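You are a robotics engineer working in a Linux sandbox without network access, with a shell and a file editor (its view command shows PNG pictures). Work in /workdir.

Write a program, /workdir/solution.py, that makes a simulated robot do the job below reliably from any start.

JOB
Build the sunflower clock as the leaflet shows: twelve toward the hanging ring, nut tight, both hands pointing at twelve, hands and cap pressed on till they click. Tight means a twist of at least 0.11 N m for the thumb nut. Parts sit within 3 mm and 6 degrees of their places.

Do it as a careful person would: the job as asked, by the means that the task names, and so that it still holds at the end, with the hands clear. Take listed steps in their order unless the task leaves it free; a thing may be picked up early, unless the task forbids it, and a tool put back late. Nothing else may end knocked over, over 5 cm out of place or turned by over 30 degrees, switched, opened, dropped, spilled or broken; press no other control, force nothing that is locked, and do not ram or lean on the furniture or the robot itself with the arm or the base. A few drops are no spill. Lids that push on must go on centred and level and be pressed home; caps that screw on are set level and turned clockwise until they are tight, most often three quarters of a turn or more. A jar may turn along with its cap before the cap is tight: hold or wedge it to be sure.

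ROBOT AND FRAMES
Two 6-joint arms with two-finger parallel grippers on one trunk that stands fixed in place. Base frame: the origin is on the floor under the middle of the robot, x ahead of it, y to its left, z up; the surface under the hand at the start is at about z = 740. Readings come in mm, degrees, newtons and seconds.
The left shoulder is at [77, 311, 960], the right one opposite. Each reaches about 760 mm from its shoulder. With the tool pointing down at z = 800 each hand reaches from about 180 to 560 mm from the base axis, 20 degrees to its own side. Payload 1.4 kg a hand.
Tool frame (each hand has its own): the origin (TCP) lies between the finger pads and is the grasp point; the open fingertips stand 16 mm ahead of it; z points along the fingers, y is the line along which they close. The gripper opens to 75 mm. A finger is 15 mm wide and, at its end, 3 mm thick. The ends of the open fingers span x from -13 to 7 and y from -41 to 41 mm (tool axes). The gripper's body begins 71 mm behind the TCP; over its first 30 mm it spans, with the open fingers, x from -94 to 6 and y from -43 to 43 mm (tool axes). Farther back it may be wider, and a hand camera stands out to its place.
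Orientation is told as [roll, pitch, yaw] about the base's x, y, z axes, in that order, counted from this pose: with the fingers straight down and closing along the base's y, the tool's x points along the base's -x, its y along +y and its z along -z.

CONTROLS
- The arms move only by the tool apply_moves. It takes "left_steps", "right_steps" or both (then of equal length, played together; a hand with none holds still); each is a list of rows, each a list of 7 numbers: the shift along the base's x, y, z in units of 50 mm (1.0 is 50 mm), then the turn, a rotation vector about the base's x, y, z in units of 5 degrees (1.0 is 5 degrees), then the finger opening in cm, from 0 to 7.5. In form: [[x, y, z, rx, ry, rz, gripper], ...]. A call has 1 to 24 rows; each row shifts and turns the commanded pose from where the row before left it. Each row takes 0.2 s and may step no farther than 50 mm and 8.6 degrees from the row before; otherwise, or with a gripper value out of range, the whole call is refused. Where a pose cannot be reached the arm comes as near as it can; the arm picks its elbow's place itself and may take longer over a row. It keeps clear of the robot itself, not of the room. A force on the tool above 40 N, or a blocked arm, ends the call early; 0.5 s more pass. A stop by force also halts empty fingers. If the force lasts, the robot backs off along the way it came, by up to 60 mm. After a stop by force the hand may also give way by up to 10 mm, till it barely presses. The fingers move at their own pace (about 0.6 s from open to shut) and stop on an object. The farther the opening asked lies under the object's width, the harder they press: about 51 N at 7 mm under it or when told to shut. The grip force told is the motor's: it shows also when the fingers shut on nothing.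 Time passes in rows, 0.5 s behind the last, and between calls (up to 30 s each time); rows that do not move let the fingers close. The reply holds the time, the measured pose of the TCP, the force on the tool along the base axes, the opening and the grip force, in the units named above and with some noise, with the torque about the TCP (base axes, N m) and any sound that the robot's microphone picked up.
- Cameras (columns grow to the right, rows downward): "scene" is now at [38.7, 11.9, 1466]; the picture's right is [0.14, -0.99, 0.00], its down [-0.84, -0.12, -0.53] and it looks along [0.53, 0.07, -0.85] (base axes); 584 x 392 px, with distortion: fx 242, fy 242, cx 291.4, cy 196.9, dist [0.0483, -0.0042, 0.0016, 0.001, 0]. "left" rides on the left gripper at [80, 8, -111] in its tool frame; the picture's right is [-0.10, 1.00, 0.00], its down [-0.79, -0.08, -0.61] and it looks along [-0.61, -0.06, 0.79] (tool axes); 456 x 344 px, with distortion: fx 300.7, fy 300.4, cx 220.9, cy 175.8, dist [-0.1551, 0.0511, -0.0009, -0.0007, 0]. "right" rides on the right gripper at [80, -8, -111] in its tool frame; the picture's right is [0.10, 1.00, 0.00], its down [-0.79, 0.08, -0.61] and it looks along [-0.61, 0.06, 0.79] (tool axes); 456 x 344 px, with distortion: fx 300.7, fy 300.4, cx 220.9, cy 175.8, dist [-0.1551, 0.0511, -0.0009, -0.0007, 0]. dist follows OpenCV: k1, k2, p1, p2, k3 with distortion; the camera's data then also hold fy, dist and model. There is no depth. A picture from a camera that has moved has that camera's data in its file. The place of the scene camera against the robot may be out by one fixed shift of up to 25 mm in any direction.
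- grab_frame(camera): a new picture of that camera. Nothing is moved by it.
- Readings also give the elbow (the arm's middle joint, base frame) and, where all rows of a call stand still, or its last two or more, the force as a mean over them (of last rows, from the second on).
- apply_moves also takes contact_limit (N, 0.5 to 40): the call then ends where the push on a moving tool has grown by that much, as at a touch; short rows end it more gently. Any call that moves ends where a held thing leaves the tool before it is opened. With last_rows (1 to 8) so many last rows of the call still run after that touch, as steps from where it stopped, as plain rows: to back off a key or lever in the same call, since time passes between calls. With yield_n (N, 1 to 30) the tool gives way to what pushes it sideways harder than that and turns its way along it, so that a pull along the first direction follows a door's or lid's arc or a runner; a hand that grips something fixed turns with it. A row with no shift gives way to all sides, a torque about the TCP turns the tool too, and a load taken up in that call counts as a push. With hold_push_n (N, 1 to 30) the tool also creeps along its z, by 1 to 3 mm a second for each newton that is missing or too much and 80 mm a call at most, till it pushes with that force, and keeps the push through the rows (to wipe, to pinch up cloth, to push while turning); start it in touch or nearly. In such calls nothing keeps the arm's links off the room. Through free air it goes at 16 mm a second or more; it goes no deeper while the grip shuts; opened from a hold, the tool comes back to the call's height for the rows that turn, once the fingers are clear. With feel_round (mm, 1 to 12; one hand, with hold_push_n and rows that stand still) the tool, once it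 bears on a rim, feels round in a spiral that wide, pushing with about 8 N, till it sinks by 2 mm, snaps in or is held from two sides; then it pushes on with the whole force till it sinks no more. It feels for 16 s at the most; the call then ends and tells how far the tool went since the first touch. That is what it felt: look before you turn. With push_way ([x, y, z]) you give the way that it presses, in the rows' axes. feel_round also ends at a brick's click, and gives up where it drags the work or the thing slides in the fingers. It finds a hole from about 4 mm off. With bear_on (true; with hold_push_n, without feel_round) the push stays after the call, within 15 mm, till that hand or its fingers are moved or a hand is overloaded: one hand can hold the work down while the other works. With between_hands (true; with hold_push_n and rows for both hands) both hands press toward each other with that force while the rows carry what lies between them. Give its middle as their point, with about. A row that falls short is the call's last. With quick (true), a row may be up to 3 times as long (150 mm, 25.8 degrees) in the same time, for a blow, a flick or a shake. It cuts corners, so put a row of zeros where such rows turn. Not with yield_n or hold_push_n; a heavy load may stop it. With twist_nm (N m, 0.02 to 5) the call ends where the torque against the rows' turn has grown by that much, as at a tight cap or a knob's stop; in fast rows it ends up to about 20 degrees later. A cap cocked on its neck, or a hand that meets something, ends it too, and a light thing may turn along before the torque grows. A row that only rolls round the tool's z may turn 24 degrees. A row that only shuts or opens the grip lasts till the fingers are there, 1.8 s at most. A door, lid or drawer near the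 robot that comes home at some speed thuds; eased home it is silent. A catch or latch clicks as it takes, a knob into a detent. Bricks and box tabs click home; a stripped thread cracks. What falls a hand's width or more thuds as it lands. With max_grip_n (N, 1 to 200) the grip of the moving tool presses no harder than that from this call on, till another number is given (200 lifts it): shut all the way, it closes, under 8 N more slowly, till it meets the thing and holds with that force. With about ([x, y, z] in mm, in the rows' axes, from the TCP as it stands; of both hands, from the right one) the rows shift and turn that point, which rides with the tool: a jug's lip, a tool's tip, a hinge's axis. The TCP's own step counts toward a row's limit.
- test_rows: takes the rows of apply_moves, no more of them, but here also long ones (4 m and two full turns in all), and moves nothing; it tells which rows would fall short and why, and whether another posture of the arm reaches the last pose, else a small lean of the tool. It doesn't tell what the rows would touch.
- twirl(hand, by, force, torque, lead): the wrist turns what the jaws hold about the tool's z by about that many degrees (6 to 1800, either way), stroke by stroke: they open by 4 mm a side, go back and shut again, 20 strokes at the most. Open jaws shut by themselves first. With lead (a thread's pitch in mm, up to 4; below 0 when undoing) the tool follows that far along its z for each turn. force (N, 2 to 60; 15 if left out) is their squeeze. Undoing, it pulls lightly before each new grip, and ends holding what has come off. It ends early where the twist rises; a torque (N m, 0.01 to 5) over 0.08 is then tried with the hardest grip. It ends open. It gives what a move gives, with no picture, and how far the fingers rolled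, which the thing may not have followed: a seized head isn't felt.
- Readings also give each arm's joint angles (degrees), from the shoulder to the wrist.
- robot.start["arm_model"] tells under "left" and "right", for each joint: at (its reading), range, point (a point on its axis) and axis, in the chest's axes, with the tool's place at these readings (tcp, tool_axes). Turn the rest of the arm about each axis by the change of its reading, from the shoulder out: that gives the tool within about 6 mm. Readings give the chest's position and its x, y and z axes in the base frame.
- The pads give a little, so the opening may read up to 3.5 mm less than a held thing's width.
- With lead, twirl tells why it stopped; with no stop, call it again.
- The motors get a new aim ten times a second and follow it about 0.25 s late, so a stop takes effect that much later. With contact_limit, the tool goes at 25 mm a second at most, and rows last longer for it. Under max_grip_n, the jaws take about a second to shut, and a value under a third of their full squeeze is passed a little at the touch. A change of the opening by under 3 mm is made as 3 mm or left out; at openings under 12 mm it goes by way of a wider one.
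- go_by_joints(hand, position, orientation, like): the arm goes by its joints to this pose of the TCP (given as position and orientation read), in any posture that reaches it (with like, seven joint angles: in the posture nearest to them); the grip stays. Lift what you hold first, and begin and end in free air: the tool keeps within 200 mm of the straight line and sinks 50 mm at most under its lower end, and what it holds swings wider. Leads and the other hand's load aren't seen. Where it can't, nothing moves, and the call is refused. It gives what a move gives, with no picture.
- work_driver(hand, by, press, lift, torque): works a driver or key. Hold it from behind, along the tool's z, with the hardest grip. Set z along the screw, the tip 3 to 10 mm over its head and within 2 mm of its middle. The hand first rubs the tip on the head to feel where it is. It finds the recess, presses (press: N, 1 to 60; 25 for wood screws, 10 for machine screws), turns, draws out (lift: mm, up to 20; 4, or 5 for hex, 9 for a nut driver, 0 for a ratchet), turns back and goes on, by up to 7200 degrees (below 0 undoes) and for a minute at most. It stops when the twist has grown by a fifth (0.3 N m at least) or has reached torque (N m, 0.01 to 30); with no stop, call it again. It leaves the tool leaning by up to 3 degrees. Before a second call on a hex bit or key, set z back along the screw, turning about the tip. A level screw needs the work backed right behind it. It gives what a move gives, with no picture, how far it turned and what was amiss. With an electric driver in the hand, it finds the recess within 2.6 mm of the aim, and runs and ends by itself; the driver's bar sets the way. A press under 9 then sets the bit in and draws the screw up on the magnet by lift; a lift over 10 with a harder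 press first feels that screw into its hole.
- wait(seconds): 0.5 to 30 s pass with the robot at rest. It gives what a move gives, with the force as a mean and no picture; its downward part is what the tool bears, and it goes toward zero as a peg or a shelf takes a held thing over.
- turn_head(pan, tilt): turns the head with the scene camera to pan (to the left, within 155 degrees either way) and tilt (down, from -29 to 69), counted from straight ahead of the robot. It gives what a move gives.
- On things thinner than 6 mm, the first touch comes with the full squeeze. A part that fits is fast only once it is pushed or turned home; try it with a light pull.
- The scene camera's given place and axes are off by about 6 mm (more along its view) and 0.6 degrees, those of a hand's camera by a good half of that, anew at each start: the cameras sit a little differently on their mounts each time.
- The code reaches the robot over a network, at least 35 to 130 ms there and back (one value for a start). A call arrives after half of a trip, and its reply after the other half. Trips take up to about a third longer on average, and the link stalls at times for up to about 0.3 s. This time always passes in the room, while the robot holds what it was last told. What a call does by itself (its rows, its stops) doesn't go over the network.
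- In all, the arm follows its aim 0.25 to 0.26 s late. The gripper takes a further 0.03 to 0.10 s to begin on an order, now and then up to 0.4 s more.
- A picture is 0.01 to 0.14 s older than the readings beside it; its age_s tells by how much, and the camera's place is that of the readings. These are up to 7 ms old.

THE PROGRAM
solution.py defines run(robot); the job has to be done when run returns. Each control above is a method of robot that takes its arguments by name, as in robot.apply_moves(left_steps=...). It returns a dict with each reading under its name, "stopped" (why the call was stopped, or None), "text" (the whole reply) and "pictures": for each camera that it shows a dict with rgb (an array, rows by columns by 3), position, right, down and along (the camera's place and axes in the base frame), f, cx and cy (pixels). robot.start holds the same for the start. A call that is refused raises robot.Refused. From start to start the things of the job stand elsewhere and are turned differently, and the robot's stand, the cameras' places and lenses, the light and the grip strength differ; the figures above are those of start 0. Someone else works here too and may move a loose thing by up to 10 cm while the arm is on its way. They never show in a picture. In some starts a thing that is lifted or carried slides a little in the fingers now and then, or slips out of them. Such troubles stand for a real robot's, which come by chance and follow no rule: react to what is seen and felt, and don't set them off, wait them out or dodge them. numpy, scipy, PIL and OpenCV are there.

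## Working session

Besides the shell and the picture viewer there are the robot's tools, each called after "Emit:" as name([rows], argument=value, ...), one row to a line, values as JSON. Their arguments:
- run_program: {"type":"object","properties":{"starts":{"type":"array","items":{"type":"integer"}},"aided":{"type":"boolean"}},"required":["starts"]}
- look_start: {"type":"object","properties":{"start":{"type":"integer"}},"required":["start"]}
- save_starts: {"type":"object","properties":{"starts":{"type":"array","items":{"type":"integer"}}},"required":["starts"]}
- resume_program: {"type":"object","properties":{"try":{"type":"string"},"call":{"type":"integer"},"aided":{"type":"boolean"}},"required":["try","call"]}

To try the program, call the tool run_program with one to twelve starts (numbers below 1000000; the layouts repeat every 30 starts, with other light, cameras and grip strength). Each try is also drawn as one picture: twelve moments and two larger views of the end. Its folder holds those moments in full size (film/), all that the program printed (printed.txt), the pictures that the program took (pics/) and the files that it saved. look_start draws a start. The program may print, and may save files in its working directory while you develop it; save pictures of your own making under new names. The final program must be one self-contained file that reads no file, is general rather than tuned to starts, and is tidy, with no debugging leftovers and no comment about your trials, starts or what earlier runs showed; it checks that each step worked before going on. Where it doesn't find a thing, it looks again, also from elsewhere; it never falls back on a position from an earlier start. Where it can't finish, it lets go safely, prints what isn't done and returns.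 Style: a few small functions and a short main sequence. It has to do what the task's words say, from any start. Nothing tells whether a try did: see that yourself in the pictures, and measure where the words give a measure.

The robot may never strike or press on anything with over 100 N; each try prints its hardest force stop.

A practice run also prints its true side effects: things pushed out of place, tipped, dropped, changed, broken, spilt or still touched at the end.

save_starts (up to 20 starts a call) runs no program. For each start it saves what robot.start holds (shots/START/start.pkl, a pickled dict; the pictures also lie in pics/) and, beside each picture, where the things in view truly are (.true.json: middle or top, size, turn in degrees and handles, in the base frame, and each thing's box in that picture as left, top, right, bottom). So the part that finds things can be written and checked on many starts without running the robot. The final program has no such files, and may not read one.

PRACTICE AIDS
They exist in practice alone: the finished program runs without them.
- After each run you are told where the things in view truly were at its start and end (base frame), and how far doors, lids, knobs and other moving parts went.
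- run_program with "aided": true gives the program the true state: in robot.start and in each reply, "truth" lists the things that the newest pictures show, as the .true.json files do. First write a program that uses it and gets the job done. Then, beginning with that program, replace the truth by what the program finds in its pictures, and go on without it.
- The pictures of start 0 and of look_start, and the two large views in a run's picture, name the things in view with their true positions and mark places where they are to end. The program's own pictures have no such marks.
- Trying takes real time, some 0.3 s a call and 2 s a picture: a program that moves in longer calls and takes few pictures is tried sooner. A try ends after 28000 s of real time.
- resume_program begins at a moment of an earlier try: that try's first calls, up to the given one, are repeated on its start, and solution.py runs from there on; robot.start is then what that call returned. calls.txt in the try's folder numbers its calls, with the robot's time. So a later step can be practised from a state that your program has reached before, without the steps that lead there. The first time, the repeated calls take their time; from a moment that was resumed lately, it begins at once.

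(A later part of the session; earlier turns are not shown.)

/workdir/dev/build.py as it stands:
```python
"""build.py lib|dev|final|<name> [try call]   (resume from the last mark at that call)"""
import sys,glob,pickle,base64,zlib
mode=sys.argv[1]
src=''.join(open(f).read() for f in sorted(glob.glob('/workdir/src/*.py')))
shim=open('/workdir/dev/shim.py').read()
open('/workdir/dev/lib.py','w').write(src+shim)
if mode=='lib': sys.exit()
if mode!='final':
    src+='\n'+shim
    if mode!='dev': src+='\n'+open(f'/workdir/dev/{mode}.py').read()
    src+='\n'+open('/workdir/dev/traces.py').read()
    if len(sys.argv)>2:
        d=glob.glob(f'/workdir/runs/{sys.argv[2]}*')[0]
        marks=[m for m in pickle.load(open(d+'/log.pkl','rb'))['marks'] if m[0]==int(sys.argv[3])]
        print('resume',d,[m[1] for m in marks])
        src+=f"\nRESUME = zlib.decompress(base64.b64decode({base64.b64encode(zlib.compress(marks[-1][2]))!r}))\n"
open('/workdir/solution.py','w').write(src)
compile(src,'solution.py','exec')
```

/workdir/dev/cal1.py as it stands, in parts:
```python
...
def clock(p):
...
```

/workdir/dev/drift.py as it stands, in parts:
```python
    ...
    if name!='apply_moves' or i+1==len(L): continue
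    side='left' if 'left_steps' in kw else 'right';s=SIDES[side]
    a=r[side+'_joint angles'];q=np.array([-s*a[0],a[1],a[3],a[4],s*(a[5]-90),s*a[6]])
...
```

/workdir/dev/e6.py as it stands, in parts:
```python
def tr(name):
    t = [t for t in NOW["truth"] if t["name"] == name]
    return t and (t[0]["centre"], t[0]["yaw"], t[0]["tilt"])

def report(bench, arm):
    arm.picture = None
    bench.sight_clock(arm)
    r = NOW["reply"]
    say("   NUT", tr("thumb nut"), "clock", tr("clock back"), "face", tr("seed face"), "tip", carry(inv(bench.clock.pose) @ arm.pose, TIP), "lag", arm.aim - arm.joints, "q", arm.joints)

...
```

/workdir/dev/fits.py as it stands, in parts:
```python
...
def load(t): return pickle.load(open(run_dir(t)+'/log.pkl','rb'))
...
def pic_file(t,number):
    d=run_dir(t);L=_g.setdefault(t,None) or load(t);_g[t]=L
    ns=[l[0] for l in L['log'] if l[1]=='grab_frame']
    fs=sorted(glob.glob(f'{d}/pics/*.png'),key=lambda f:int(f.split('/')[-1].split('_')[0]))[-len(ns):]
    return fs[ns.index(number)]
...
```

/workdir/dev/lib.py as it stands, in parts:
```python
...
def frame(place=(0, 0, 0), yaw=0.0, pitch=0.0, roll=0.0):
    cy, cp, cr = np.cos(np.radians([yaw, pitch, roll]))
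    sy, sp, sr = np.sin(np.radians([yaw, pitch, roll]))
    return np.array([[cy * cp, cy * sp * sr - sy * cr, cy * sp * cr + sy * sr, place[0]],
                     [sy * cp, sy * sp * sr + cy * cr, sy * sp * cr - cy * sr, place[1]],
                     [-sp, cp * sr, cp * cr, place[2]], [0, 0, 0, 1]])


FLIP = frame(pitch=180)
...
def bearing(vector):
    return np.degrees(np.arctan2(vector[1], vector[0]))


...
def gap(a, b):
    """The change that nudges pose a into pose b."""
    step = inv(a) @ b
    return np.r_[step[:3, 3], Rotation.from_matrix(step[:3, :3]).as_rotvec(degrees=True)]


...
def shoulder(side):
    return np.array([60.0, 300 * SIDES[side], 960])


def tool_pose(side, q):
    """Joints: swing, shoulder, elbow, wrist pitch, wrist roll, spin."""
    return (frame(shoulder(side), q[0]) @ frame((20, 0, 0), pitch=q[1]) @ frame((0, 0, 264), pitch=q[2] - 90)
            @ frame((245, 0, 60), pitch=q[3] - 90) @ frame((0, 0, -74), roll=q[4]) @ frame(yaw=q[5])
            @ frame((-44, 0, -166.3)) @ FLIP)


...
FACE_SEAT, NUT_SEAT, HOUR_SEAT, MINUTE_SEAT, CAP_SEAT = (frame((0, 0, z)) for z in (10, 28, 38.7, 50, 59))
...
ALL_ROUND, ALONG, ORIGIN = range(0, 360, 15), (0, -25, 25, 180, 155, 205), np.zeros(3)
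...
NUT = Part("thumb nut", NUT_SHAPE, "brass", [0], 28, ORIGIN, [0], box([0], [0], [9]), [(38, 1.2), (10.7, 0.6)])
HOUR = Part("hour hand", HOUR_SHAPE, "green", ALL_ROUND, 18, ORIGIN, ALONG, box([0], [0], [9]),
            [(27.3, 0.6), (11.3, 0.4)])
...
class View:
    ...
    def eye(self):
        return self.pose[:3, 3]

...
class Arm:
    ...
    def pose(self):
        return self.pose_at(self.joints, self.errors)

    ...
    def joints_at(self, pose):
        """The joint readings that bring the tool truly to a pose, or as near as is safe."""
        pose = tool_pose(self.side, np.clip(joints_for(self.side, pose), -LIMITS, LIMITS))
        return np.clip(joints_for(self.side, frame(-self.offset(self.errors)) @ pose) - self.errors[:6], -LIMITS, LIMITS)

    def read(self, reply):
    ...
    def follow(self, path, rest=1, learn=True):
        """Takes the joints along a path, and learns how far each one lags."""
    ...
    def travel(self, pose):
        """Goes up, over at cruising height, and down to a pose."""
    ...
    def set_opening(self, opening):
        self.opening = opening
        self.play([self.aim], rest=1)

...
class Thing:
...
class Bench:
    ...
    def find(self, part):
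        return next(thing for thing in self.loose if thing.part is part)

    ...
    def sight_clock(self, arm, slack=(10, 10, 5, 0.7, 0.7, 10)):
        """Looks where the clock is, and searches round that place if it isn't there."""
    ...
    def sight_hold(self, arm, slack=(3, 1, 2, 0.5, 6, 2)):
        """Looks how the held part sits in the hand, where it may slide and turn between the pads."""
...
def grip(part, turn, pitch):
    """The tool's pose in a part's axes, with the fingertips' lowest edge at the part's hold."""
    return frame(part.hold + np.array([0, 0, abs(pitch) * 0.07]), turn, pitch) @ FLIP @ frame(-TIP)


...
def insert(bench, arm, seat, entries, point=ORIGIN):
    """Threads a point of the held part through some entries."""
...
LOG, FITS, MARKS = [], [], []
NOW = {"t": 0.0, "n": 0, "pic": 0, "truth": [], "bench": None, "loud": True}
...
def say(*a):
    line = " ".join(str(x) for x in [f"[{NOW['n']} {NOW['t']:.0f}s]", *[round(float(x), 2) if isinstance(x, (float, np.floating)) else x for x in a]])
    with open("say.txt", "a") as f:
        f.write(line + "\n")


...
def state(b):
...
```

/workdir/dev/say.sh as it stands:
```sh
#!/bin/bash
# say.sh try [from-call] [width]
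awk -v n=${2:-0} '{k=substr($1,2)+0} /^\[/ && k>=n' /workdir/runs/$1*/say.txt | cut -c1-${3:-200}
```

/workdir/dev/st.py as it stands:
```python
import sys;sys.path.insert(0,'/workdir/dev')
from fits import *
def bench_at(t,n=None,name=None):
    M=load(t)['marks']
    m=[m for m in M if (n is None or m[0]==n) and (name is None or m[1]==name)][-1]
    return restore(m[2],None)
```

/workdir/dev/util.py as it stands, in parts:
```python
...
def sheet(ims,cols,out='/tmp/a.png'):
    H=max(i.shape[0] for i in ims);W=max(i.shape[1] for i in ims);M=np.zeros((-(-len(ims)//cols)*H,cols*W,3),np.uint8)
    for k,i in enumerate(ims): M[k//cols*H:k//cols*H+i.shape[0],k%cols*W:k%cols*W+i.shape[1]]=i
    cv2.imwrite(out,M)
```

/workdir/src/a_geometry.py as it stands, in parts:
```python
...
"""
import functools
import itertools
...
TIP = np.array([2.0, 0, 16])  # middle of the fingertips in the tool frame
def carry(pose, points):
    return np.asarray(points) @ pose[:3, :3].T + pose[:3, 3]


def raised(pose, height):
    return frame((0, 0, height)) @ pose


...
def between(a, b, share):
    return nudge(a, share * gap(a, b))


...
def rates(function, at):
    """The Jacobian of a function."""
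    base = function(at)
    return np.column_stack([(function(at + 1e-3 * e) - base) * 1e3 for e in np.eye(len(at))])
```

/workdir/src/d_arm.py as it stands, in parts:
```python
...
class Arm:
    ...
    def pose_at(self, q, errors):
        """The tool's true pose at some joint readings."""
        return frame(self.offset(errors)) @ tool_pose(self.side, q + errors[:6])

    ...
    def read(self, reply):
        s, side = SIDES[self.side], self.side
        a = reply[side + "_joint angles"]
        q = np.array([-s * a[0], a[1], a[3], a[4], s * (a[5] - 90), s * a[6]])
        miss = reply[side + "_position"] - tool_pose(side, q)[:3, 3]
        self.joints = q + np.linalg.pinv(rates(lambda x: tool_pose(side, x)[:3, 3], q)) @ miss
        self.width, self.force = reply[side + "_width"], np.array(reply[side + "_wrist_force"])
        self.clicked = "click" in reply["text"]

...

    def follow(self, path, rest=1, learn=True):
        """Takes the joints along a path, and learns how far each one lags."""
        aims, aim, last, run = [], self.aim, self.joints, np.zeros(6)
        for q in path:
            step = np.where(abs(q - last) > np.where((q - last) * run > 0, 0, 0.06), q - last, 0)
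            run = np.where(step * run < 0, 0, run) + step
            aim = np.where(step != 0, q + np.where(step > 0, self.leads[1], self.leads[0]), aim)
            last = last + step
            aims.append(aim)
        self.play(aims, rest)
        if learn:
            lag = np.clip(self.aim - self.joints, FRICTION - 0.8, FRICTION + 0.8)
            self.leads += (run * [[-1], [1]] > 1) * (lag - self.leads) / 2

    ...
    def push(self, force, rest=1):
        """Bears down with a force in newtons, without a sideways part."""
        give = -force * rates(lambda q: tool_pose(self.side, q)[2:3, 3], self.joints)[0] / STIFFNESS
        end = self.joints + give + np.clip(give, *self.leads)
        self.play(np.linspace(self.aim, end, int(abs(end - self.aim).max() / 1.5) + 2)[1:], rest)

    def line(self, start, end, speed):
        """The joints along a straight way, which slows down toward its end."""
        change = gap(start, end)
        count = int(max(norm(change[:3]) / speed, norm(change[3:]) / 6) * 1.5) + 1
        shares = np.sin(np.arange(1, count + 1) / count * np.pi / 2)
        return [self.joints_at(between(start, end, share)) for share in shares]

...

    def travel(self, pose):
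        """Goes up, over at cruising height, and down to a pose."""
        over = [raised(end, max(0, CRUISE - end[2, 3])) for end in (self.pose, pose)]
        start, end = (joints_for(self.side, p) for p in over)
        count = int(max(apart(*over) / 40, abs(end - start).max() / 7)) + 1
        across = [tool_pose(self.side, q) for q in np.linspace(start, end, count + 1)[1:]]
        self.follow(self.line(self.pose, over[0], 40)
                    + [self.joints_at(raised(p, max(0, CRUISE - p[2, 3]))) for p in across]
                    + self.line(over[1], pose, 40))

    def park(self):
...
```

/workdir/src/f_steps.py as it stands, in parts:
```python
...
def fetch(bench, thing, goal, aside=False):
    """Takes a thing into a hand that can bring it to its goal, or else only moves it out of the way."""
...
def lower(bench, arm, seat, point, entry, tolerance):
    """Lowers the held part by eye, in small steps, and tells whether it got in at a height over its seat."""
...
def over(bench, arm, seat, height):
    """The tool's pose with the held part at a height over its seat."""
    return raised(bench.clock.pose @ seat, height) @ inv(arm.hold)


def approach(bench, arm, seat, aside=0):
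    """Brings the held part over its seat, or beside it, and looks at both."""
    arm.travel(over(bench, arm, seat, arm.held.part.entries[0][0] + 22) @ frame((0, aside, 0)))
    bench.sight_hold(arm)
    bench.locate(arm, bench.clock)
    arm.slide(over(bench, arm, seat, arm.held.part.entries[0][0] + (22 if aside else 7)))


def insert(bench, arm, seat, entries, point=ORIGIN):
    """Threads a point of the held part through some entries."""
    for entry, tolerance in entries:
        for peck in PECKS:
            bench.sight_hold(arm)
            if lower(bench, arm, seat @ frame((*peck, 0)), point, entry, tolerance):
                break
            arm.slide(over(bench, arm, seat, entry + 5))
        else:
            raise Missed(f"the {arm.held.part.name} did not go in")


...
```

Emit:
run_program(starts=[0], aided=true)

```text
start 0: the program ran to its end; ended at 105 s after 28 calls; force stops 0; side effects: none; picture: runs/025_start0/film.png
truly, at the start (base frame, mm): clock back middle [546.0, 107.0, 794.0], turned -90.0 degrees; wooden petal middle [350.0, 313.0, 751.0], turned 137.0 degrees; wooden petal middle [330.0, 401.0, 750.0], turned 1.0 degrees; wooden petal middle [565.0, 330.0, 754.0], turned 90.0 degrees; wooden petal middle [640.0, 330.0, 754.0], turned 90.0 degrees; wooden petal middle [447.0, -310.0, 754.0], turned -60.0 degrees; wooden petal middle [409.0, -93.0, 754.0], turned 107.0 degrees; wooden petal middle [561.0, 504.0, 754.0], turned -82.0 degrees; wooden petal middle [688.0, 460.0, 754.0], turned -3.0 degrees; seed face middle [608.0, -134.0, 758.0], turned -90.0 degrees; thumb nut middle [485.0, 437.0, 753.0], turned -90.0 degrees; hour hand middle [438.0, -228.0, 753.0], turned -90.0 degrees; minute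 hand middle [558.0, -254.0, 753.0], turned -90.0 degrees; end cap middle [434.0, 357.0, 755.0], turned 126.0 degrees; sunflower clock parts board middle [534.0, 107.0, 744.0], turned -90.0 degrees; sponge middle [485.0, -555.0, 896.0]
truly, at the end (base frame, mm): clock back middle [546.0, 107.0, 794.0], turned -90.0 degrees; wooden petal middle [350.0, 313.0, 751.0], turned 137.0 degrees; wooden petal middle [330.0, 401.0, 750.0], turned 1.0 degrees; wooden petal middle [565.0, 330.0, 754.0], turned 90.0 degrees; wooden petal middle [640.0, 330.0, 754.0], turned 90.0 degrees; wooden petal middle [447.0, -310.0, 754.0], turned -60.0 degrees; wooden petal middle [409.0, -93.0, 754.0], turned 107.0 degrees; wooden petal middle [561.0, 504.0, 754.0], turned -82.0 degrees; wooden petal middle [688.0, 460.0, 754.0], turned -3.0 degrees; seed face middle [608.0, -134.0, 758.0], turned -90.0 degrees; thumb nut middle [485.0, 437.0, 753.0], turned -90.0 degrees; hour hand middle [438.0, -228.0, 753.0], turned -90.0 degrees; minute hand middle [558.0, -254.0, 753.0], turned -90.0 degrees; end cap middle [434.0, 357.0, 755.0], turned 126.0 degrees; sunflower clock parts board middle [534.0, 107.0, 744.0], turned -90.0 degrees; sunflower clock leaflet middle [825.0, 117.0, 873.0], turned -89.0 degrees
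calls 28 sim 104.6 real 91 cpu 1
```

```bash
cd /workdir && bash dev/say.sh 025 0 170
```

```text
[4 14s] swept 100 lag [ 0.4 -1.9  0.3 -0.4  0.8  1. ] q [-31.1  51.8  44.3  84.5   5.   96.2]
[6 21s] swept -100 lag [-0.2 -1.9  0.3 -0.8 -0.8 -1.3] q [-38.4  51.8  44.3  84.9  -4.8 -95.8]
[8 28s] swept 100 lag [ 0.4 -1.5 -0.7 -0.3  0.7  1.2] q [-31.1  51.4  45.3  84.4   5.   96. ]
[10 34s] swept -100 lag [-0.2 -1.5 -0.1 -0.3 -0.8 -1. ] q [-38.4  51.5  44.7  84.3  -4.8 -96.1]
[12 41s] swept 100 lag [ 0.4 -1.6 -0.2 -0.2  0.6  1. ] q [-31.1  51.6  44.8  84.3   5.1  96.2]
[14 48s] swept -100 lag [-0.3 -1.3 -1.1  0.3 -0.7 -0.9] q [-38.3  51.3  45.7  83.8  -4.9 -96.2]
[16 55s] swept 100 lag [ 0.3 -2.   0.1 -0.2  0.9  1.4] q [-31.   52.   44.5  84.3   4.9  95.8]
[18 62s] swept -100 lag [-0.1 -2.  -0.  -0.2 -0.7 -1.3] q [-38.5  51.9  44.6  84.3  -4.9 -95.8]
[20 68s] swept 100 lag [ 0.4 -1.2 -1.1  0.3  0.7  1.3] q [-31.   51.1  45.6  83.8   5.1  95.9]
[22 75s] swept -100 lag [-0.2 -1.6 -0.9  0.3 -0.7 -1. ] q [-38.4  51.6  45.5  83.7  -4.9 -96.1]
[23 81s] tiny [456.2  23.4 920.6  45. ]
[24 86s] tiny [455.2  23.9 929.9  46. ]
[25 91s] tiny [457.   21.9 937.9  47.1]
[26 97s] small [455.6  22.7 940.4  50.5]
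[27 100s]    >> apply_moves left hand out of reach, approached as far as the arm can: row 12 (row 12: joint 4 at its end (1 is at the shoulder); short by 4.0 mm and 1.0 d
[27 100s] small [455.7  21.8 942.8  52. ]
[28 105s]    >> apply_moves left hand out of reach, approached as far as the arm can: row 22 (row 22: joint 4 at its end (1 is at the shoulder); short by 3.0 mm and 1.0 d
[28 105s] small [453.7  23.3 953.2  55.1]
```

```bash
cd /workdir && cat > dev/e8.py <<'E'
def main(bench):
    arm = bench.arms[0]
    robot = bench.robot
    c = np.array([400, 60, 850.0])
    def at(yaw): return frame(c, bearing(c - shoulder("left")) + yaw) @ grip(NUT, 0, -5)
    def sweep(a, b):
        n = int(abs(b - a) / 8) + 1
        arm.follow([arm.joints_at(at(y)) for y in np.linspace(a, b, n + 1)[1:]], learn=False)
        A = tool_pose("left", arm.aim)
        say("swept", b, "lag", np.array2string(arm.aim - arm.joints, precision=2), "q", arm.joints, "d", A[:3, 3] - arm.pose[:3, 3])
    arm.travel(at(-100))
    for k in range(5):
        sweep(-100, 100)
        sweep(100, -100)
    for k in range(5):
        sweep(-100, 70)
        sweep(70, -100)
    for k in range(5):
        arm.set_opening(40)
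        sweep(-100, 100)
        arm.set_opening(23)
        sweep(100, -100)
    A = tool_pose("left", arm.aim)
    o = Rotation.from_matrix((A @ FLIP)[:3, :3]).as_euler("xyz", degrees=True)
    r = robot.go_by_joints(hand="left", position=A[:3, 3].tolist(), orientation=o.tolist(), like=NOW["reply"]["left_joint angles"])
    arm.read(r)
    say("go", arm.aim - arm.joints)
    for k in range(2):
        sweep(-100, 100)
        sweep(100, -100)
E
python dev/build.py e8
```

```text
(no output)
```

Emit:
run_program(starts=[0], aided=true)

```text
start 0: the program ran to its end; ended at 240 s after 76 calls; force stops 0; side effects: none; picture: runs/026_start0/film.png
truly, at the start (base frame, mm): clock back middle [546.0, 107.0, 794.0], turned -90.0 degrees; wooden petal middle [350.0, 313.0, 751.0], turned 137.0 degrees; wooden petal middle [330.0, 401.0, 750.0], turned 1.0 degrees; wooden petal middle [565.0, 330.0, 754.0], turned 90.0 degrees; wooden petal middle [640.0, 330.0, 754.0], turned 90.0 degrees; wooden petal middle [447.0, -310.0, 754.0], turned -60.0 degrees; wooden petal middle [409.0, -93.0, 754.0], turned 107.0 degrees; wooden petal middle [561.0, 504.0, 754.0], turned -82.0 degrees; wooden petal middle [688.0, 460.0, 754.0], turned -3.0 degrees; seed face middle [608.0, -134.0, 758.0], turned -90.0 degrees; thumb nut middle [485.0, 437.0, 753.0], turned -90.0 degrees; hour hand middle [438.0, -228.0, 753.0], turned -90.0 degrees; minute hand middle [558.0, -254.0, 753.0], turned -90.0 degrees; end cap middle [434.0, 357.0, 755.0], turned 126.0 degrees; sunflower clock parts board middle [534.0, 107.0, 744.0], turned -90.0 degrees; sponge middle [485.0, -555.0, 896.0]
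truly, at the end (base frame, mm): clock back middle [546.0, 107.0, 794.0], turned -90.0 degrees; wooden petal middle [350.0, 313.0, 751.0], turned 137.0 degrees; wooden petal middle [330.0, 401.0, 750.0], turned 1.0 degrees; wooden petal middle [565.0, 330.0, 754.0], turned 90.0 degrees; wooden petal middle [640.0, 330.0, 754.0], turned 90.0 degrees; wooden petal middle [447.0, -310.0, 754.0], turned -60.0 degrees; wooden petal middle [409.0, -93.0, 754.0], turned 107.0 degrees; wooden petal middle [561.0, 504.0, 754.0], turned -82.0 degrees; wooden petal middle [688.0, 460.0, 754.0], turned -3.0 degrees; seed face middle [608.0, -134.0, 758.0], turned -90.0 degrees; thumb nut middle [485.0, 437.0, 753.0], turned -90.0 degrees; hour hand middle [438.0, -228.0, 753.0], turned -90.0 degrees; minute hand middle [558.0, -254.0, 753.0], turned -90.0 degrees; end cap middle [434.0, 357.0, 755.0], turned 126.0 degrees; sunflower clock parts board middle [534.0, 107.0, 744.0], turned -90.0 degrees; sunflower clock leaflet middle [825.0, 117.0, 873.0], turned -89.0 degrees
calls 76 sim 240.2 real 223 cpu 1
```

```bash
cd /workdir && bash dev/say.sh 026 0 250
```

```text
[4 13s] swept 100 lag [ 0.28 -1.94  0.85  0.58  0.74  1.22] q [-30.9  34.6  84.9  61.8   5.   95.4] d [-0.3  5.2  9.2]
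[6 20s] swept -100 lag [-0.39 -1.92  1.09  0.21 -0.48 -1.19] q [-39.2  34.6  84.6  62.2  -5.2 -95.3] d [-4.8 -1.6  8.2]
[8 27s] swept 100 lag [ 0.35 -1.62  0.63  0.55  0.77  1.22] q [-30.9  34.3  85.1  61.8   5.   95.4] d [0.7 5.3 7.9]
[10 33s] swept -100 lag [-0.36 -1.74  0.86  0.49 -0.67 -0.97] q [-39.2  34.4  84.9  61.9  -5.  -95.5] d [-5.3 -1.6  7.9]
[12 40s] swept 100 lag [ 0.53 -1.57  0.4   0.86  0.65  1.02] q [-31.1  34.2  85.3  61.5   5.1  95.6] d [1.  6.2 8.6]
[14 47s] swept -100 lag [-0.41 -2.14  1.26  0.29 -0.69 -1.27] q [-39.2  34.8  84.5  62.1  -5.  -95.2] d [-5.9 -1.6  8.9]
[16 54s] swept 100 lag [ 0.31 -1.85  0.71  0.74  0.65  1.23] q [-30.9  34.5  85.   61.6   5.1  95.4] d [-0.4  5.2  9.2]
[18 61s] swept -100 lag [-0.34 -1.88  0.9   0.46 -0.56 -1.18] q [-39.3  34.5  84.8  61.9  -5.1 -95.3] d [-4.8 -1.4  8.7]
[20 68s] swept 100 lag [ 0.35 -1.91  1.02  0.5   0.56  1.42] q [-30.9  34.5  84.7  61.9   5.2  95.2] d [-0.7  5.5  8.3]
[22 74s] swept -100 lag [-0.5  -2.1   1.21  0.22 -0.38 -0.89] q [-39.1  34.7  84.5  62.2  -5.3 -95.6] d [-5.5 -1.6  9. ]
[24 81s] swept 70 lag [ 0.29 -1.4  -0.01  0.91  0.7   0.66] q [-31.2  36.7  81.3  60.6   4.6  66.2] d [1.2 3.9 9.4]
[25 86s] swept -100 lag [-0.4  -1.82  1.    0.28 -0.58 -0.98] q [-39.2  34.5  84.7  62.1  -5.1 -95.5] d [-5.1 -1.8  7.9]
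[27 92s] swept 70 lag [ 0.43 -1.66  0.3   0.85  0.51  0.75] q [-31.4  37.   81.   60.7   4.8  66.1] d [ 0.7  4.7 10. ]
[28 98s] swept -100 lag [-0.43 -1.77  0.73  0.38 -0.59 -0.98] q [-39.2  34.4  85.   62.   -5.1 -95.5] d [-4.5 -2.6  8.7]
[30 104s] swept 70 lag [ 0.32 -1.34 -0.02  0.92  0.75  0.85] q [-31.3  36.7  81.3  60.6   4.6  66. ] d [1.4 4.1 9. ]
[31 109s] swept -100 lag [-0.41 -1.82  0.8   0.22 -0.59 -1.19] q [-39.2  34.5  84.9  62.2  -5.1 -95.3] d [-4.  -2.8  8.7]
[33 115s] swept 70 lag [ 0.33 -1.34 -0.11  1.23  0.62  0.95] q [-31.3  36.7  81.4  60.3   4.7  65.9] d [0.6 4.2 9.5]
[34 121s] swept -100 lag [-0.59 -1.86  1.04  0.08 -0.48 -0.97] q [-39.   34.5  84.7  62.3  -5.2 -95.5] d [-5.2 -3.1  8. ]
[36 127s] swept 70 lag [ 0.26 -1.18 -0.19  1.07  0.63  0.64] q [-31.2  36.5  81.5  60.5   4.7  66.2] d [0.9 3.6 8.7]
[37 132s] swept -100 lag [-0.41 -1.98  0.93  0.29 -0.49 -0.97] q [-39.2  34.6  84.8  62.1  -5.2 -95.5] d [-4.5 -2.   9.3]
[40 140s] swept 100 lag [ 0.34 -1.27 -0.07  1.08  0.36  1.32] q [-30.9  33.9  85.8  61.3   5.4  95.3] d [1.  3.7 8.7]
[43 148s] swept -100 lag [-0.64 -1.82  0.75  0.27 -0.4  -0.88] q [-39.   34.5  85.   62.1  -5.3 -95.6] d [-4.7 -3.6  9. ]
[46 156s] swept 100 lag [ 0.27 -1.55  0.45  0.68  0.33  0.82] q [-30.9  34.2  85.3  61.7   5.4  95.8] d [-0.3  3.7  8.4]
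[49 164s] swept -100 lag [-0.61 -1.71  0.87  0.08 -0.39 -0.87] q [-39.   34.3  84.9  62.3  -5.3 -95.6] d [-4.6 -3.4  7.8]
[52 172s] swept 100 lag [ 0.31 -1.71  0.66  0.67  0.35  1.42] q [-30.9  34.3  85.1  61.7   5.4  95.2] d [-0.4  4.2  8.6]
[55 180s] swept -100 lag [-0.54 -1.92  1.04  0.02 -0.4  -0.87] q [-39.1  34.6  84.7  62.4  -5.3 -95.6] d [-4.6 -2.8  8.5]
[58 188s] swept 100 lag [ 0.26 -1.1  -0.22  1.35  0.43  1.32] q [-30.9  33.7  85.9  61.    5.3  95.3] d [0.2 3.7 8.1]
[61 196s] swept -100 lag [-0.58 -1.85  1.01 -0.15 -0.27 -0.68] q [-39.   34.5  84.7  62.5  -5.4 -95.8] d [-4.  -3.1  8.2]
[64 204s] swept 100 lag [ 0.39 -0.91 -0.56  1.46  0.25  1.42] q [-31.   33.5  86.3  60.9   5.5  95.2] d [1.5 3.4 8.4]
[67 212s] swept -100 lag [-0.64 -1.46  0.46  0.2  -0.36 -0.67] q [-39.   34.1  85.3  62.2  -5.3 -95.8] d [-3.8 -4.2  7.8]
[68 213s] go [-0.5 -1.5  0.5  0.3 -0.4 -0.3]
[70 220s] swept 100 lag [ 0.33 -1.78  0.62  0.68  0.76  1.22] q [-30.9  34.4  85.1  61.7   5.   95.4] d [0.4 5.3 9. ]
[72 227s] swept -100 lag [-0.35 -1.84  0.95  0.58 -0.66 -1.27] q [-39.3  34.5  84.8  61.8  -5.  -95.2] d [-5.6 -1.2  8.2]
[74 234s] swept 100 lag [ 0.41 -1.87  0.78  0.53  0.55  1.03] q [-31.   34.5  85.   61.8   5.2  95.6] d [0.2 5.3 9.1]
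[76 240s] swept -100 lag [-0.35 -1.68  0.73  0.58 -0.7  -1.27] q [-39.3  34.3  85.   61.8  -5.  -95.2] d [-5.  -1.9  8. ]
```

```bash
cd /workdir
python - <<'E'
import sys;sys.path.insert(0,'/workdir/dev')
from st import *
for t in ('016','017','018','019','020','021'):
    try: L=load(t)
    except Exception as e: print(t,e); continue
    for f in L['fits']:
        if 'axes' in f and not np.allclose(f['axes'],np.eye(4)):
            g=gap(f['guess']@f['axes'],f['pose']@f['axes'])
            print(t,f['n'],f['shape'],g,round(f['share'],2),f['slack'])
E
grep -h "hold" runs/01[5-9]*/say.txt | cut -c1-190 | head -50
```

```text
018 68 PETAL_SHAPE [ 0.1 -0.9 -0.   0.   0.3 -0.6] 1.0 (3, 3, 0.5, 0.5, 1, 10)
018 71 PETAL_SHAPE [ 0.4 -0.  -0.5  0.   0.  -0. ] 0.85 (3, 1, 2, 0.5, 6, 2)
018 73 PETAL_SHAPE [ 0. -0. -0.  0. -0.  0.] 0.84 (3, 1, 2, 0.5, 6, 2)
018 102 PETAL_SHAPE [-0.   0.8 -0.1 -0.   0.4 -1.1] 0.99 (3, 3, 0.5, 0.5, 1, 10)
018 120 PETAL_SHAPE [-0.8  2.2  0.1  0.1  0.5  1.4] 0.9 (3, 3, 0.5, 0.5, 1, 10)
018 124 PETAL_SHAPE [ 0.2 -0.  -0.4  0.1  0.1  0.1] 0.88 (3, 1, 2, 0.5, 6, 2)
018 126 PETAL_SHAPE [ 0.1  0.  -0.1  0.1 -0.  -0.1] 0.95 (3, 1, 2, 0.5, 6, 2)
019 157 PETAL_SHAPE [-2.2  4.6 -0.2  0.  -1.1  3.2] 0.95 (3, 3, 0.5, 0.5, 1, 10)
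019 160 PETAL_SHAPE [ 0.2 -0.1  1.  -0.1 -1.6 -0.3] 0.83 (3, 1, 2, 0.5, 6, 2)
019 162 PETAL_SHAPE [ 0.1 -0.  -0.9 -0.   0.9  0.1] 0.95 (3, 1, 2, 0.5, 6, 2)
019 198 PETAL_SHAPE [-1.4  3.7  0.3 -0.   0.2  1. ] 0.85 (3, 3, 0.5, 0.5, 1, 10)
019 201 PETAL_SHAPE [-0.9 -0.1  1.9 -0.  -3.4  0.2] 0.78 (3, 1, 2, 0.5, 6, 2)
019 203 PETAL_SHAPE [ 0.5  0.  -1.1  0.   2.4  0.1] 0.94 (3, 1, 2, 0.5, 6, 2)
019 222 PETAL_SHAPE [-0.1  0.   0.2 -0.  -0.5 -0.1] 0.84 (3, 1, 2, 0.5, 6, 2)
019 241 PETAL_SHAPE [ 0.1  0.  -0.1 -0.   0.4 -0. ] 0.88 (3, 1, 2, 0.5, 6, 2)
019 248 PETAL_SHAPE [ 0.   0.  -0.1 -0.   0.1 -0. ] 0.92 (3, 1, 2, 0.5, 6, 2)
019 267 PETAL_SHAPE [-0.   0.   0.1 -0.  -0.   0.1] 0.88 (3, 1, 2, 0.5, 6, 2)
019 276 PETAL_SHAPE [ 0.   0.  -0.1 -0.   0.1 -0. ] 0.92 (3, 1, 2, 0.5, 6, 2)
019 287 PETAL_SHAPE [-0.   0.   0.  -0.  -0.1  0. ] 0.95 (3, 1, 2, 0.5, 6, 2)
019 306 PETAL_SHAPE [ 0. -0. -0. -0. -0.  0.] 0.92 (3, 1, 2, 0.5, 6, 2)
019 315 PETAL_SHAPE [ 0.1  0.  -0.1 -0.  -0.2  0. ] 0.86 (3, 1, 2, 0.5, 6, 2)
019 326 PETAL_SHAPE [-0.1 -0.   0.  -0.  -0.1  0.1] 0.91 (3, 1, 2, 0.5, 6, 2)
020 155 FACE_SHAPE [ 1.7  0.1  1.9  0.   0.2 -0.4] 0.96 (3, 3, 0.5, 0.5, 1, 10)
020 158 FACE_SHAPE [-0.   0.   0.3  0.  -0.1 -0. ] 0.92 (3, 1, 2, 0.5, 6, 2)
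021 39 PETAL_SHAPE [-1.6 -1.6  0.1 -0.  -0.4  0.6] 0.97 (3, 3, 0.5, 0.5, 1, 10)
021 69 PETAL_SHAPE [-1.7 -5.3  0.2 -0.  -0.1 -1.4] 1.0 (3, 3, 0.5, 0.5, 1, 10)
021 72 PETAL_SHAPE [ 0.1  0.  -0.2  0.  -0.1  0. ] 0.83 (3, 1, 2, 0.5, 6, 2)
021 74 PETAL_SHAPE [ 0.  -0.   0.  -0.  -0.1  0.1] 0.84 (3, 1, 2, 0.5, 6, 2)
021 108 PETAL_SHAPE [-0.6 -0.5 -0.2  0.   0.4 -0.4] 1.0 (3, 3, 0.5, 0.5, 1, 10)
021 123 PETAL_SHAPE [-2.3 -4.3  0.3  0.   0.1 -0.9] 1.0 (3, 3, 0.5, 0.5, 1, 10)
021 126 PETAL_SHAPE [ 0.1 -0.   0.  -0.1 -0.3  0. ] 0.92 (3, 1, 2, 0.5, 6, 2)
021 128 PETAL_SHAPE [ 0.  0.  0. -0. -0. -0.] 0.96 (3, 1, 2, 0.5, 6, 2)
021 166 FACE_SHAPE [ 0.2  0.2  1.2 -0.   0.2 -0.5] 0.97 (3, 3, 0.5, 0.5, 1, 10)
021 169 FACE_SHAPE [-0.   0.   0.2 -0.  -0.  -0.1] 0.93 (3, 1, 2, 0.5, 6, 2)
021 180 FACE_SHAPE [ 0.   0.   0.  -0.  -0.  -0.2] 0.96 (3, 1, 2, 0.5, 6, 2)
021 213 NUT_SHAPE [ 1.4  2.7  0.1 -0.   0.3 -0.2] 0.83 (3, 3, 0.5, 0.5, 1, 10)
021 216 NUT_SHAPE [-4.6  0.7  0.8  0.  20.4  0. ] 0.38 (3, 1, 2, 0.5, 6, 2)
[36 59s]   hold [-7.  -0.2 14.3] d [0.3 2.5 0.1 0.  0.  0.4] share 0.89 at [376.2 -99.5 746.4 106.6] tilt 0.06 true [408.0, -93.0, 754.0] 108.0 tilt 0
[66 112s]   hold [-7.4  0.6 18.3] d [ 0.8 -0.3 -0.1 -0.  -0.1 -0. ] share 0.45 at [ 263.3 -139.8  739.   -89.8] tilt 0.43 true [299.0, -140.0, 745.0] -89.0 tilt 0
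[71 120s]   MISSED in sight_hold the petal is not in the hand
    bench.sight_hold(arm, (1, 1, 1, 1, 1, 2))
  File "solution.py", line 814, in sight_hold
[64 111s]   hold [-8.3 -0.  18.3] d [-0.1 -1.7 -0.   0.  -0.1 -0.3] share 1.0 at [ 263.6 -145.9  739.7  -90.4] tilt 0.07 true [298.0, -140.0, 745.0] -89.0 tilt 0
[69 119s]   MISSED in sight_hold the petal is not in the hand
    bench.sight_hold(arm, (1, 1, 1, 1, 1, 2))
  File "solution.py", line 815, in sight_hold
    bench.sight_hold(arm, (3, 3, 0.5, 0.5, 1, 10))
  File "solution.py", line 817, in sight_hold
    pose, share = fit([arm.look(self.things(but=arm.held))], arm.held.part.shape, arm.pose @ arm.hold, slack,
[68 113s]   hold [-5.2  0.1 17.9] d [ 0.2  0.8 -0.   0.1 -0.3  0.5] share 1.0 at [ 266.5 -146.4  740.1  -89.4] tilt 0.15 true [300.0, -140.0, 745.0] -88.0 tilt 0
[71 119s]   hold [-4.8  0.1 17.4] d [ 0.5  0.   0.4  0.  -0.   0. ] share 0.85 at [473.2 -55.6 805.9 -64.5] tilt 0.34 true [496.0, -44.0, 813.0] -63.0 tilt 1
[73 121s]   hold [-4.8  0.1 17.4] d [ 0.  0.  0. -0.  0. -0.] share 0.84 at [477.2 -57.3 789.  -64.7] tilt 0.91 true [502.0, -45.0, 797.0] -63.0 tilt 0
[102 151s]   hold [ 9.7 -0.  15.3] d [-0.   0.6  0.2 -0.1  0.4  1.1] share 0.99 at [ 405.8 -319.8  745.6  -60. ] tilt 1.44 true [449.0, -309.0, 754.0] -59.0 tilt 0
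[120 179s]   hold [-6.2  0.  18.1] d [-0.7 -2.  -0.1 -0.1 -0.5 -1.4] share 0.9 at [ 297.7 -348.1  739.9   88.8] tilt 0.07 true [343.0, -344.0, 745.0] 90.0 tilt 0
[124 190s]   hold [-6.  -0.  17.7] d [ 0.3  0.   0.3  0.1 -0.1 -0.1] share 0.88 at [ 412.2  -64.4  810.3 -109.7] tilt 0.35 true [443.0, -56.0, 817.0] -109.0 tilt 1
[126 192s]   hold [-5.9  0.  17.6] d [ 0.1 -0.   0.1  0.1  0.   0.1] share 0.95 at [ 406.9  -62.   788.  -109.5] tilt 0.65 true [439.0, -54.0, 795.0] -108.0 tilt 1
[157 222s]   hold [-4.8 -0.5 15.7] d [-2.  -4.3  0.1  0.2  1.1 -3.2] share 0.95 at [336.1 306.4 745.2 132.2] tilt 10.1 true [354.0, 316.0, 752.0] 134.0 tilt 11
[160 227s]   hold [-4.7 -0.5 16.5] d [ 0.1  0.  -0.8 -0.2  1.6  0.3] share 0.83 at [459.3  98.6 805.6  70.6] tilt 1.61 true [483.0, 103.0, 813.0] 72.0 tilt 1
[162 229s]   hold [-4.6 -0.5 15.7] d [ 0.1  0.   0.8  0.  -0.9 -0.1] share 0.95 at [466.4 107.1 788.6  70.3] tilt 0.65 true [489.0, 110.0, 794.0] 72.0 tilt 1
[198 255s]   hold [-5.7 -0.1 18.2] d [-1.4 -3.6 -0.1 -0.2 -0.2 -1. ] share 0.85 at [549.5 316.6 747.5  87.2] tilt 0.73 true [567.0, 330.0, 754.0] 89.0 tilt 0
[201 261s]   hold [-6.9 -0.2 19.7] d [-1.5  0.1 -1.2 -0.1  3.4 -0.2] share 0.78 at [399.6 102.1 802.8 115.4] tilt 2.93 true [423.0, 108.0, 809.0] 117.0 tilt 0
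[203 262s]   hold [-6.  -0.2 19. ] d [ 1.   0.   0.6  0.  -2.4 -0.1] share 0.94 at [401.4 103.  787.7 115.7] tilt 2.56 true [426.0, 109.0, 793.0] 117.0 tilt 3
[222 272s]   hold [-6.2 -0.2 19.1] d [-0.2 -0.  -0.1 -0.   0.5  0.1] share 0.84 at [400.6  96.4 788.8 115. ] tilt 1.15 true [425.0, 103.0, 793.0] 117.0 tilt 0
[241 282s]   hold [-6.  -0.2 19. ] d [ 0.2 -0.   0.1 -0.  -0.4  0. ] share 0.88 at [398.3  99.9 786.1 115.6] tilt 0.38 true [422.0, 106.0, 790.0] 117.0 tilt 1
[248 286s]   hold [-6.  -0.1 18.9] d [ 0.1 -0.   0.1 -0.  -0.1  0. ] share 0.92 at [398.9 100.  784.  115.5] tilt 0.3 true [422.0, 105.0, 788.0] 117.0 tilt 1
[267 295s]   hold [-6.  -0.1 19. ] d [-0.1  0.  -0.1 -0.   0.  -0.1] share 0.88 at [397.  100.7 784.7 115.5] tilt 0.56 true [420.0, 106.0, 789.0] 117.0 tilt 1
[276 300s]   hold [-6.  -0.1 18.9] d [ 0.1 -0.   0.1 -0.  -0.1  0.1] share 0.92 at [397.1 100.3 783.5 115.6] tilt 0.54 true [421.0, 106.0, 787.0] 117.0 tilt 1
[287 306s]   hold [-6.  -0.1 19. ] d [-0.  -0.  -0.  -0.   0.1 -0. ] share 0.95 at [397.7 100.2 784.3 115.4] tilt 0.54 true [421.0, 105.0, 788.0] 117.0 tilt 1
[306 316s]   hold [-6.  -0.1 19. ] d [ 0.  0.  0. -0.  0. -0.] share 0.92 at [397.6  99.7 783.6 115.4] tilt 0.63 true [421.0, 105.0, 788.0] 117.0 tilt 1
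[315 321s]   hold [-5.9 -0.1 18.9] d [ 0.1 -0.   0.1 -0.   0.2 -0. ] share 0.86 at [398.1 101.  783.5 115.6] tilt 0.3 true [422.0, 106.0, 788.0] 117.0 tilt 1
[326 327s]   hold [-6.  -0.2 18.9] d [-0.1  0.  -0.  -0.   0.1 -0.1] share 0.91 at [398.3  99.7 784.6 115.5] tilt 0.58 true [422.0, 105.0, 790.0] 117.0 tilt 1
```

```bash
cd /workdir && python - <<'E'
import sys;sys.path.insert(0,'/workdir/dev')
from st import *
ims=[]
for t,n in (('021',213),('022',216),('022',218),('022',230),('022',262),('022',280),('022',308),('022',314)):
    im=cv2.imread(pic_file(t,n))[::-1,::-1]
    c=cv2.resize(im[155:235,190:270],None,fx=5,fy=5,interpolation=cv2.INTER_CUBIC)
    c=np.uint8(255*(c/255)**.7)
    for y in range(0,400,50): c[y,::4]=(255,255,0)
    cv2.putText(c,str(n),(4,16),0,.55,(255,0,255),2);ims.append(c)
sheet(ims,4)
L=load('022')
for l in L['log'][:8]:
    if l[1]=='apply_moves': print(l[0],np.array(l[2]['left_steps'])[:,:6].round(2).tolist())
E
```

```text
215 [[-0.08, -0.03, 0.6, -0.04, 0.12, 0.0], [-0.03, -0.01, 0.63, -0.0, 0.0, -0.0], [-0.02, -0.01, 0.5, -0.0, 0.0, 0.0], [-0.02, -0.01, 0.32, 0.0, -0.0, 0.0], [-0.01, -0.0, 0.11, 0.0, -0.0, -0.0], [0.19, -0.74, -0.48, -0.11, 0.59, -1.31], [0.18, -0.63, -0.0, 0.4, 0.04, -0.95], [0.14, -0.76, 0.0, 0.02, -0.03, -1.01], [0.08, -0.77, 0.0, 0.02, -0.03, -1.01], [0.01, -0.78, -0.0, 0.01, -0.04, -1.01], [-0.05, -0.79, -0.0, 0.01, -0.04, -1.01], [-0.12, -0.78, -0.0, 0.01, -0.04, -1.01], [-0.19, -0.77, -0.0, 0.01, -0.04, -1.01], [-0.26, -0.76, -0.0, 0.0, -0.04, -1.01], [-0.32, -0.74, -0.0, -0.0, -0.04, -1.01], [-0.39, -0.71, -0.0, -0.0, -0.04, -1.01], [-0.0, 0.0, -0.24, -0.01, -0.01, -0.0], [0.0, 0.0, 0.0, 0.0, 0.0, 0.0]]
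217 [[0.07, -0.05, 0.27, -0.9, -0.58, -0.01], [0.03, 0.03, -0.08, -0.12, -0.12, 0.04], [0.0, 0.0, 0.0, -0.0, -0.0, 0.0]]
219 [[-0.05, -0.09, -0.47, 0.18, 0.41, -0.11], [0.0, 0.0, 0.0, -0.0, -0.0, -0.0]]
221 [[-0.0, 0.1, -0.1, 0.35, -0.07, 0.06], [0.0, 0.0, 0.0, -0.0, -0.0, -0.0]]
```

View /tmp/a.png

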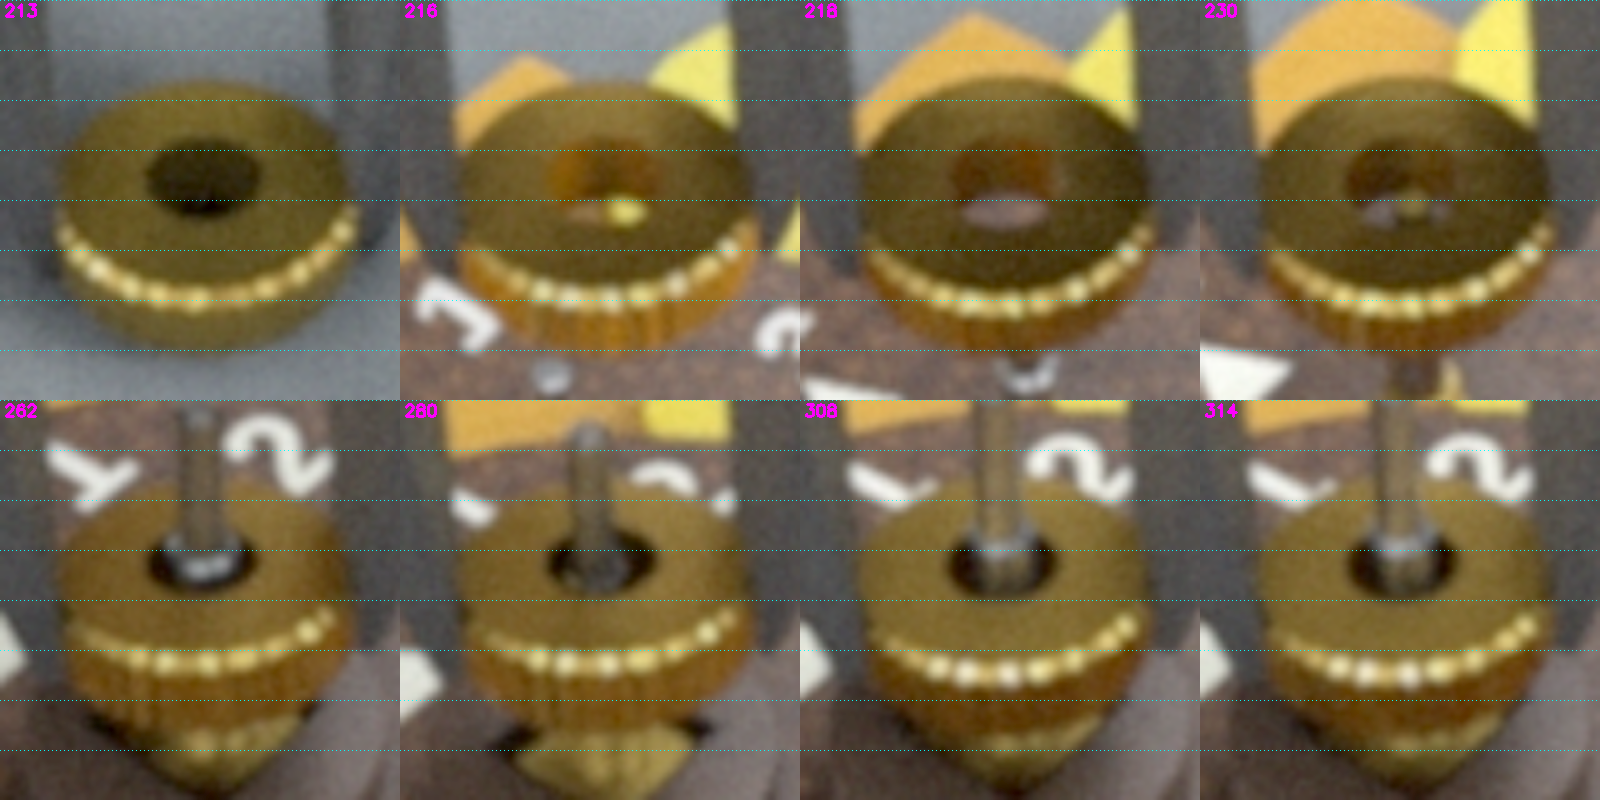

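```bash
cd /workdir && python - <<'E'
p='src/d_arm.py';s=open(p).read()
s=s.replace('''        self.width, self.force = reply[side + "_width"], np.array(reply[side + "_wrist_force"])
''','''        self.width, self.force, self.angles = reply[side + "_width"], np.array(reply[side + "_wrist_force"]), a
''')
s=s.replace('''    def follow(self, path''','''    def renew_aim(self):
        """Tells the aim outright, since it drifts when it is told by steps."""
        pose = tool_pose(self.side, self.aim)
        turn = Rotation.from_matrix((pose @ FLIP)[:3, :3]).as_euler("xyz", degrees=True)
        with contextlib.suppress(self.robot.Refused):
            self.read(self.robot.go_by_joints(hand=self.side, position=pose[:3, 3].tolist(),
                                              orientation=turn.tolist(), like=self.angles))

    def follow(self, path''')
old=s[s.index('    def line(self'):s.index('    def travel')]
new='''    def above(self, pose, height, point=TIP):
        """A pose from which shoulder and wrist alone lower a point of the tool straight down into another."""
        q, place = self.joints_at(pose), carry(pose, point) + (0, 0, height)
        for _ in range(3):
            slopes = rates(lambda x: carry(self.pose_at(x, self.errors), point), q)[:, [1, 3, 4]]
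            q[[1, 3, 4]] += np.linalg.solve(slopes, place - carry(self.pose_at(q, self.errors), point))
        return self.pose_at(q, self.errors)

    def line(self, start, end, speed):
        """The joints along a straight way, which begins and ends slowly."""
        change, swing = gap(start, end), abs(self.joints_at(end) - self.joints_at(start))[:3].max()
        count = int(max(norm(change[:3]) / speed, norm(change[3:]) / 6, swing * 6 / speed) * 1.5) + 2
        shares = np.sin(np.arange(1, count + 1) / count * np.pi / 2) ** 2
        return [self.joints_at(between(start, end, share)) for share in shares]

    def slide(self, pose, speed=20, **options):
        self.follow(self.line(self.pose, pose, speed), **options)

'''
s=s.replace(old,new)
s=s.replace('''                    + self.line(over[1], pose, 40))
''','''                    + self.line(over[1], pose, 40), rest=0)
        self.renew_aim()
''')
open(p,'w').write(s)
p='src/a_geometry.py';s=open(p).read()
s=s.replace('import functools','import contextlib\nimport functools')
open(p,'w').write(s)
p='src/f_steps.py';s=open(p).read()
s=s.replace('''    return raised(bench.clock.pose @ seat, height) @ inv(arm.hold)
''','''    entry = arm.held.part.entries[-1][0]
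    return arm.above(raised(bench.clock.pose @ seat, entry) @ inv(arm.hold), height - entry, arm.hold[:3, 3])
''')
s=s.replace("(22 if aside else 7)","(22 if aside else 12)")
s=s.replace('''            bench.sight_hold(arm)
            if lower(''','''            if lower(''')
open(p,'w').write(s)
E
python - <<'E'
s=open('/workdir/dev/e6.py').read()
s=s[:s.index('def report')]+'''def report(bench, arm, name):
    arm.picture = None
    NOW["quiet"] = 1
    bench.sight_clock(arm)
    NOW["quiet"] = 0
    say("   T", tr(name), "face", tr("seed face"), "est", arm.held and gap(bench.clock.pose, arm.pose @ arm.hold), "lag", arm.aim - arm.joints, "F", arm.force)

def main(bench):
    arm = bench.arms[0]
    arm.set_opening(45)
    arm.slide(raised(arm.pose, 50))
    bench.mounted.append(Thing(NUT, NUT_SEAT))
    arm, turn = fetch(bench, bench.find(HOUR), bench.clock.pose @ HOUR_SEAT)
    approach(bench, arm, HOUR_SEAT)
    report(bench, arm, "hour hand")
    insert(bench, arm, HOUR_SEAT, HOUR.entries[:1])
    report(bench, arm, "hour hand")
    MARKS.append((NOW["n"], "x", state(bench)))
    lower(bench, arm, HOUR_SEAT, ORIGIN, *HOUR.entries[1])
    report(bench, arm, "hour hand")
    MARKS.append((NOW["n"], "x", state(bench)))
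    for f in (5, 10, 15, 20, 25, 30):
        arm.push(f)
        say("push", f, arm.clicked)
        report(bench, arm, "hour hand")
        if arm.clicked:
            break
'''
open('/workdir/dev/e9.py','w').write(s)
E
cd /workdir; python - <<'E'
import pickle,glob
print([(m[0],m[1]) for m in pickle.load(open(glob.glob('/workdir/runs/024*')[0]+'/log.pkl','rb'))['marks']])
E
python dev/build.py e9 024 484
```

```text
[(413, 'x'), (426, 'x'), (439, 'x'), (452, 'x'), (465, 'x'), (478, 'x'), (484, 'end')]
resume /workdir/runs/024_start0 ['end']
```

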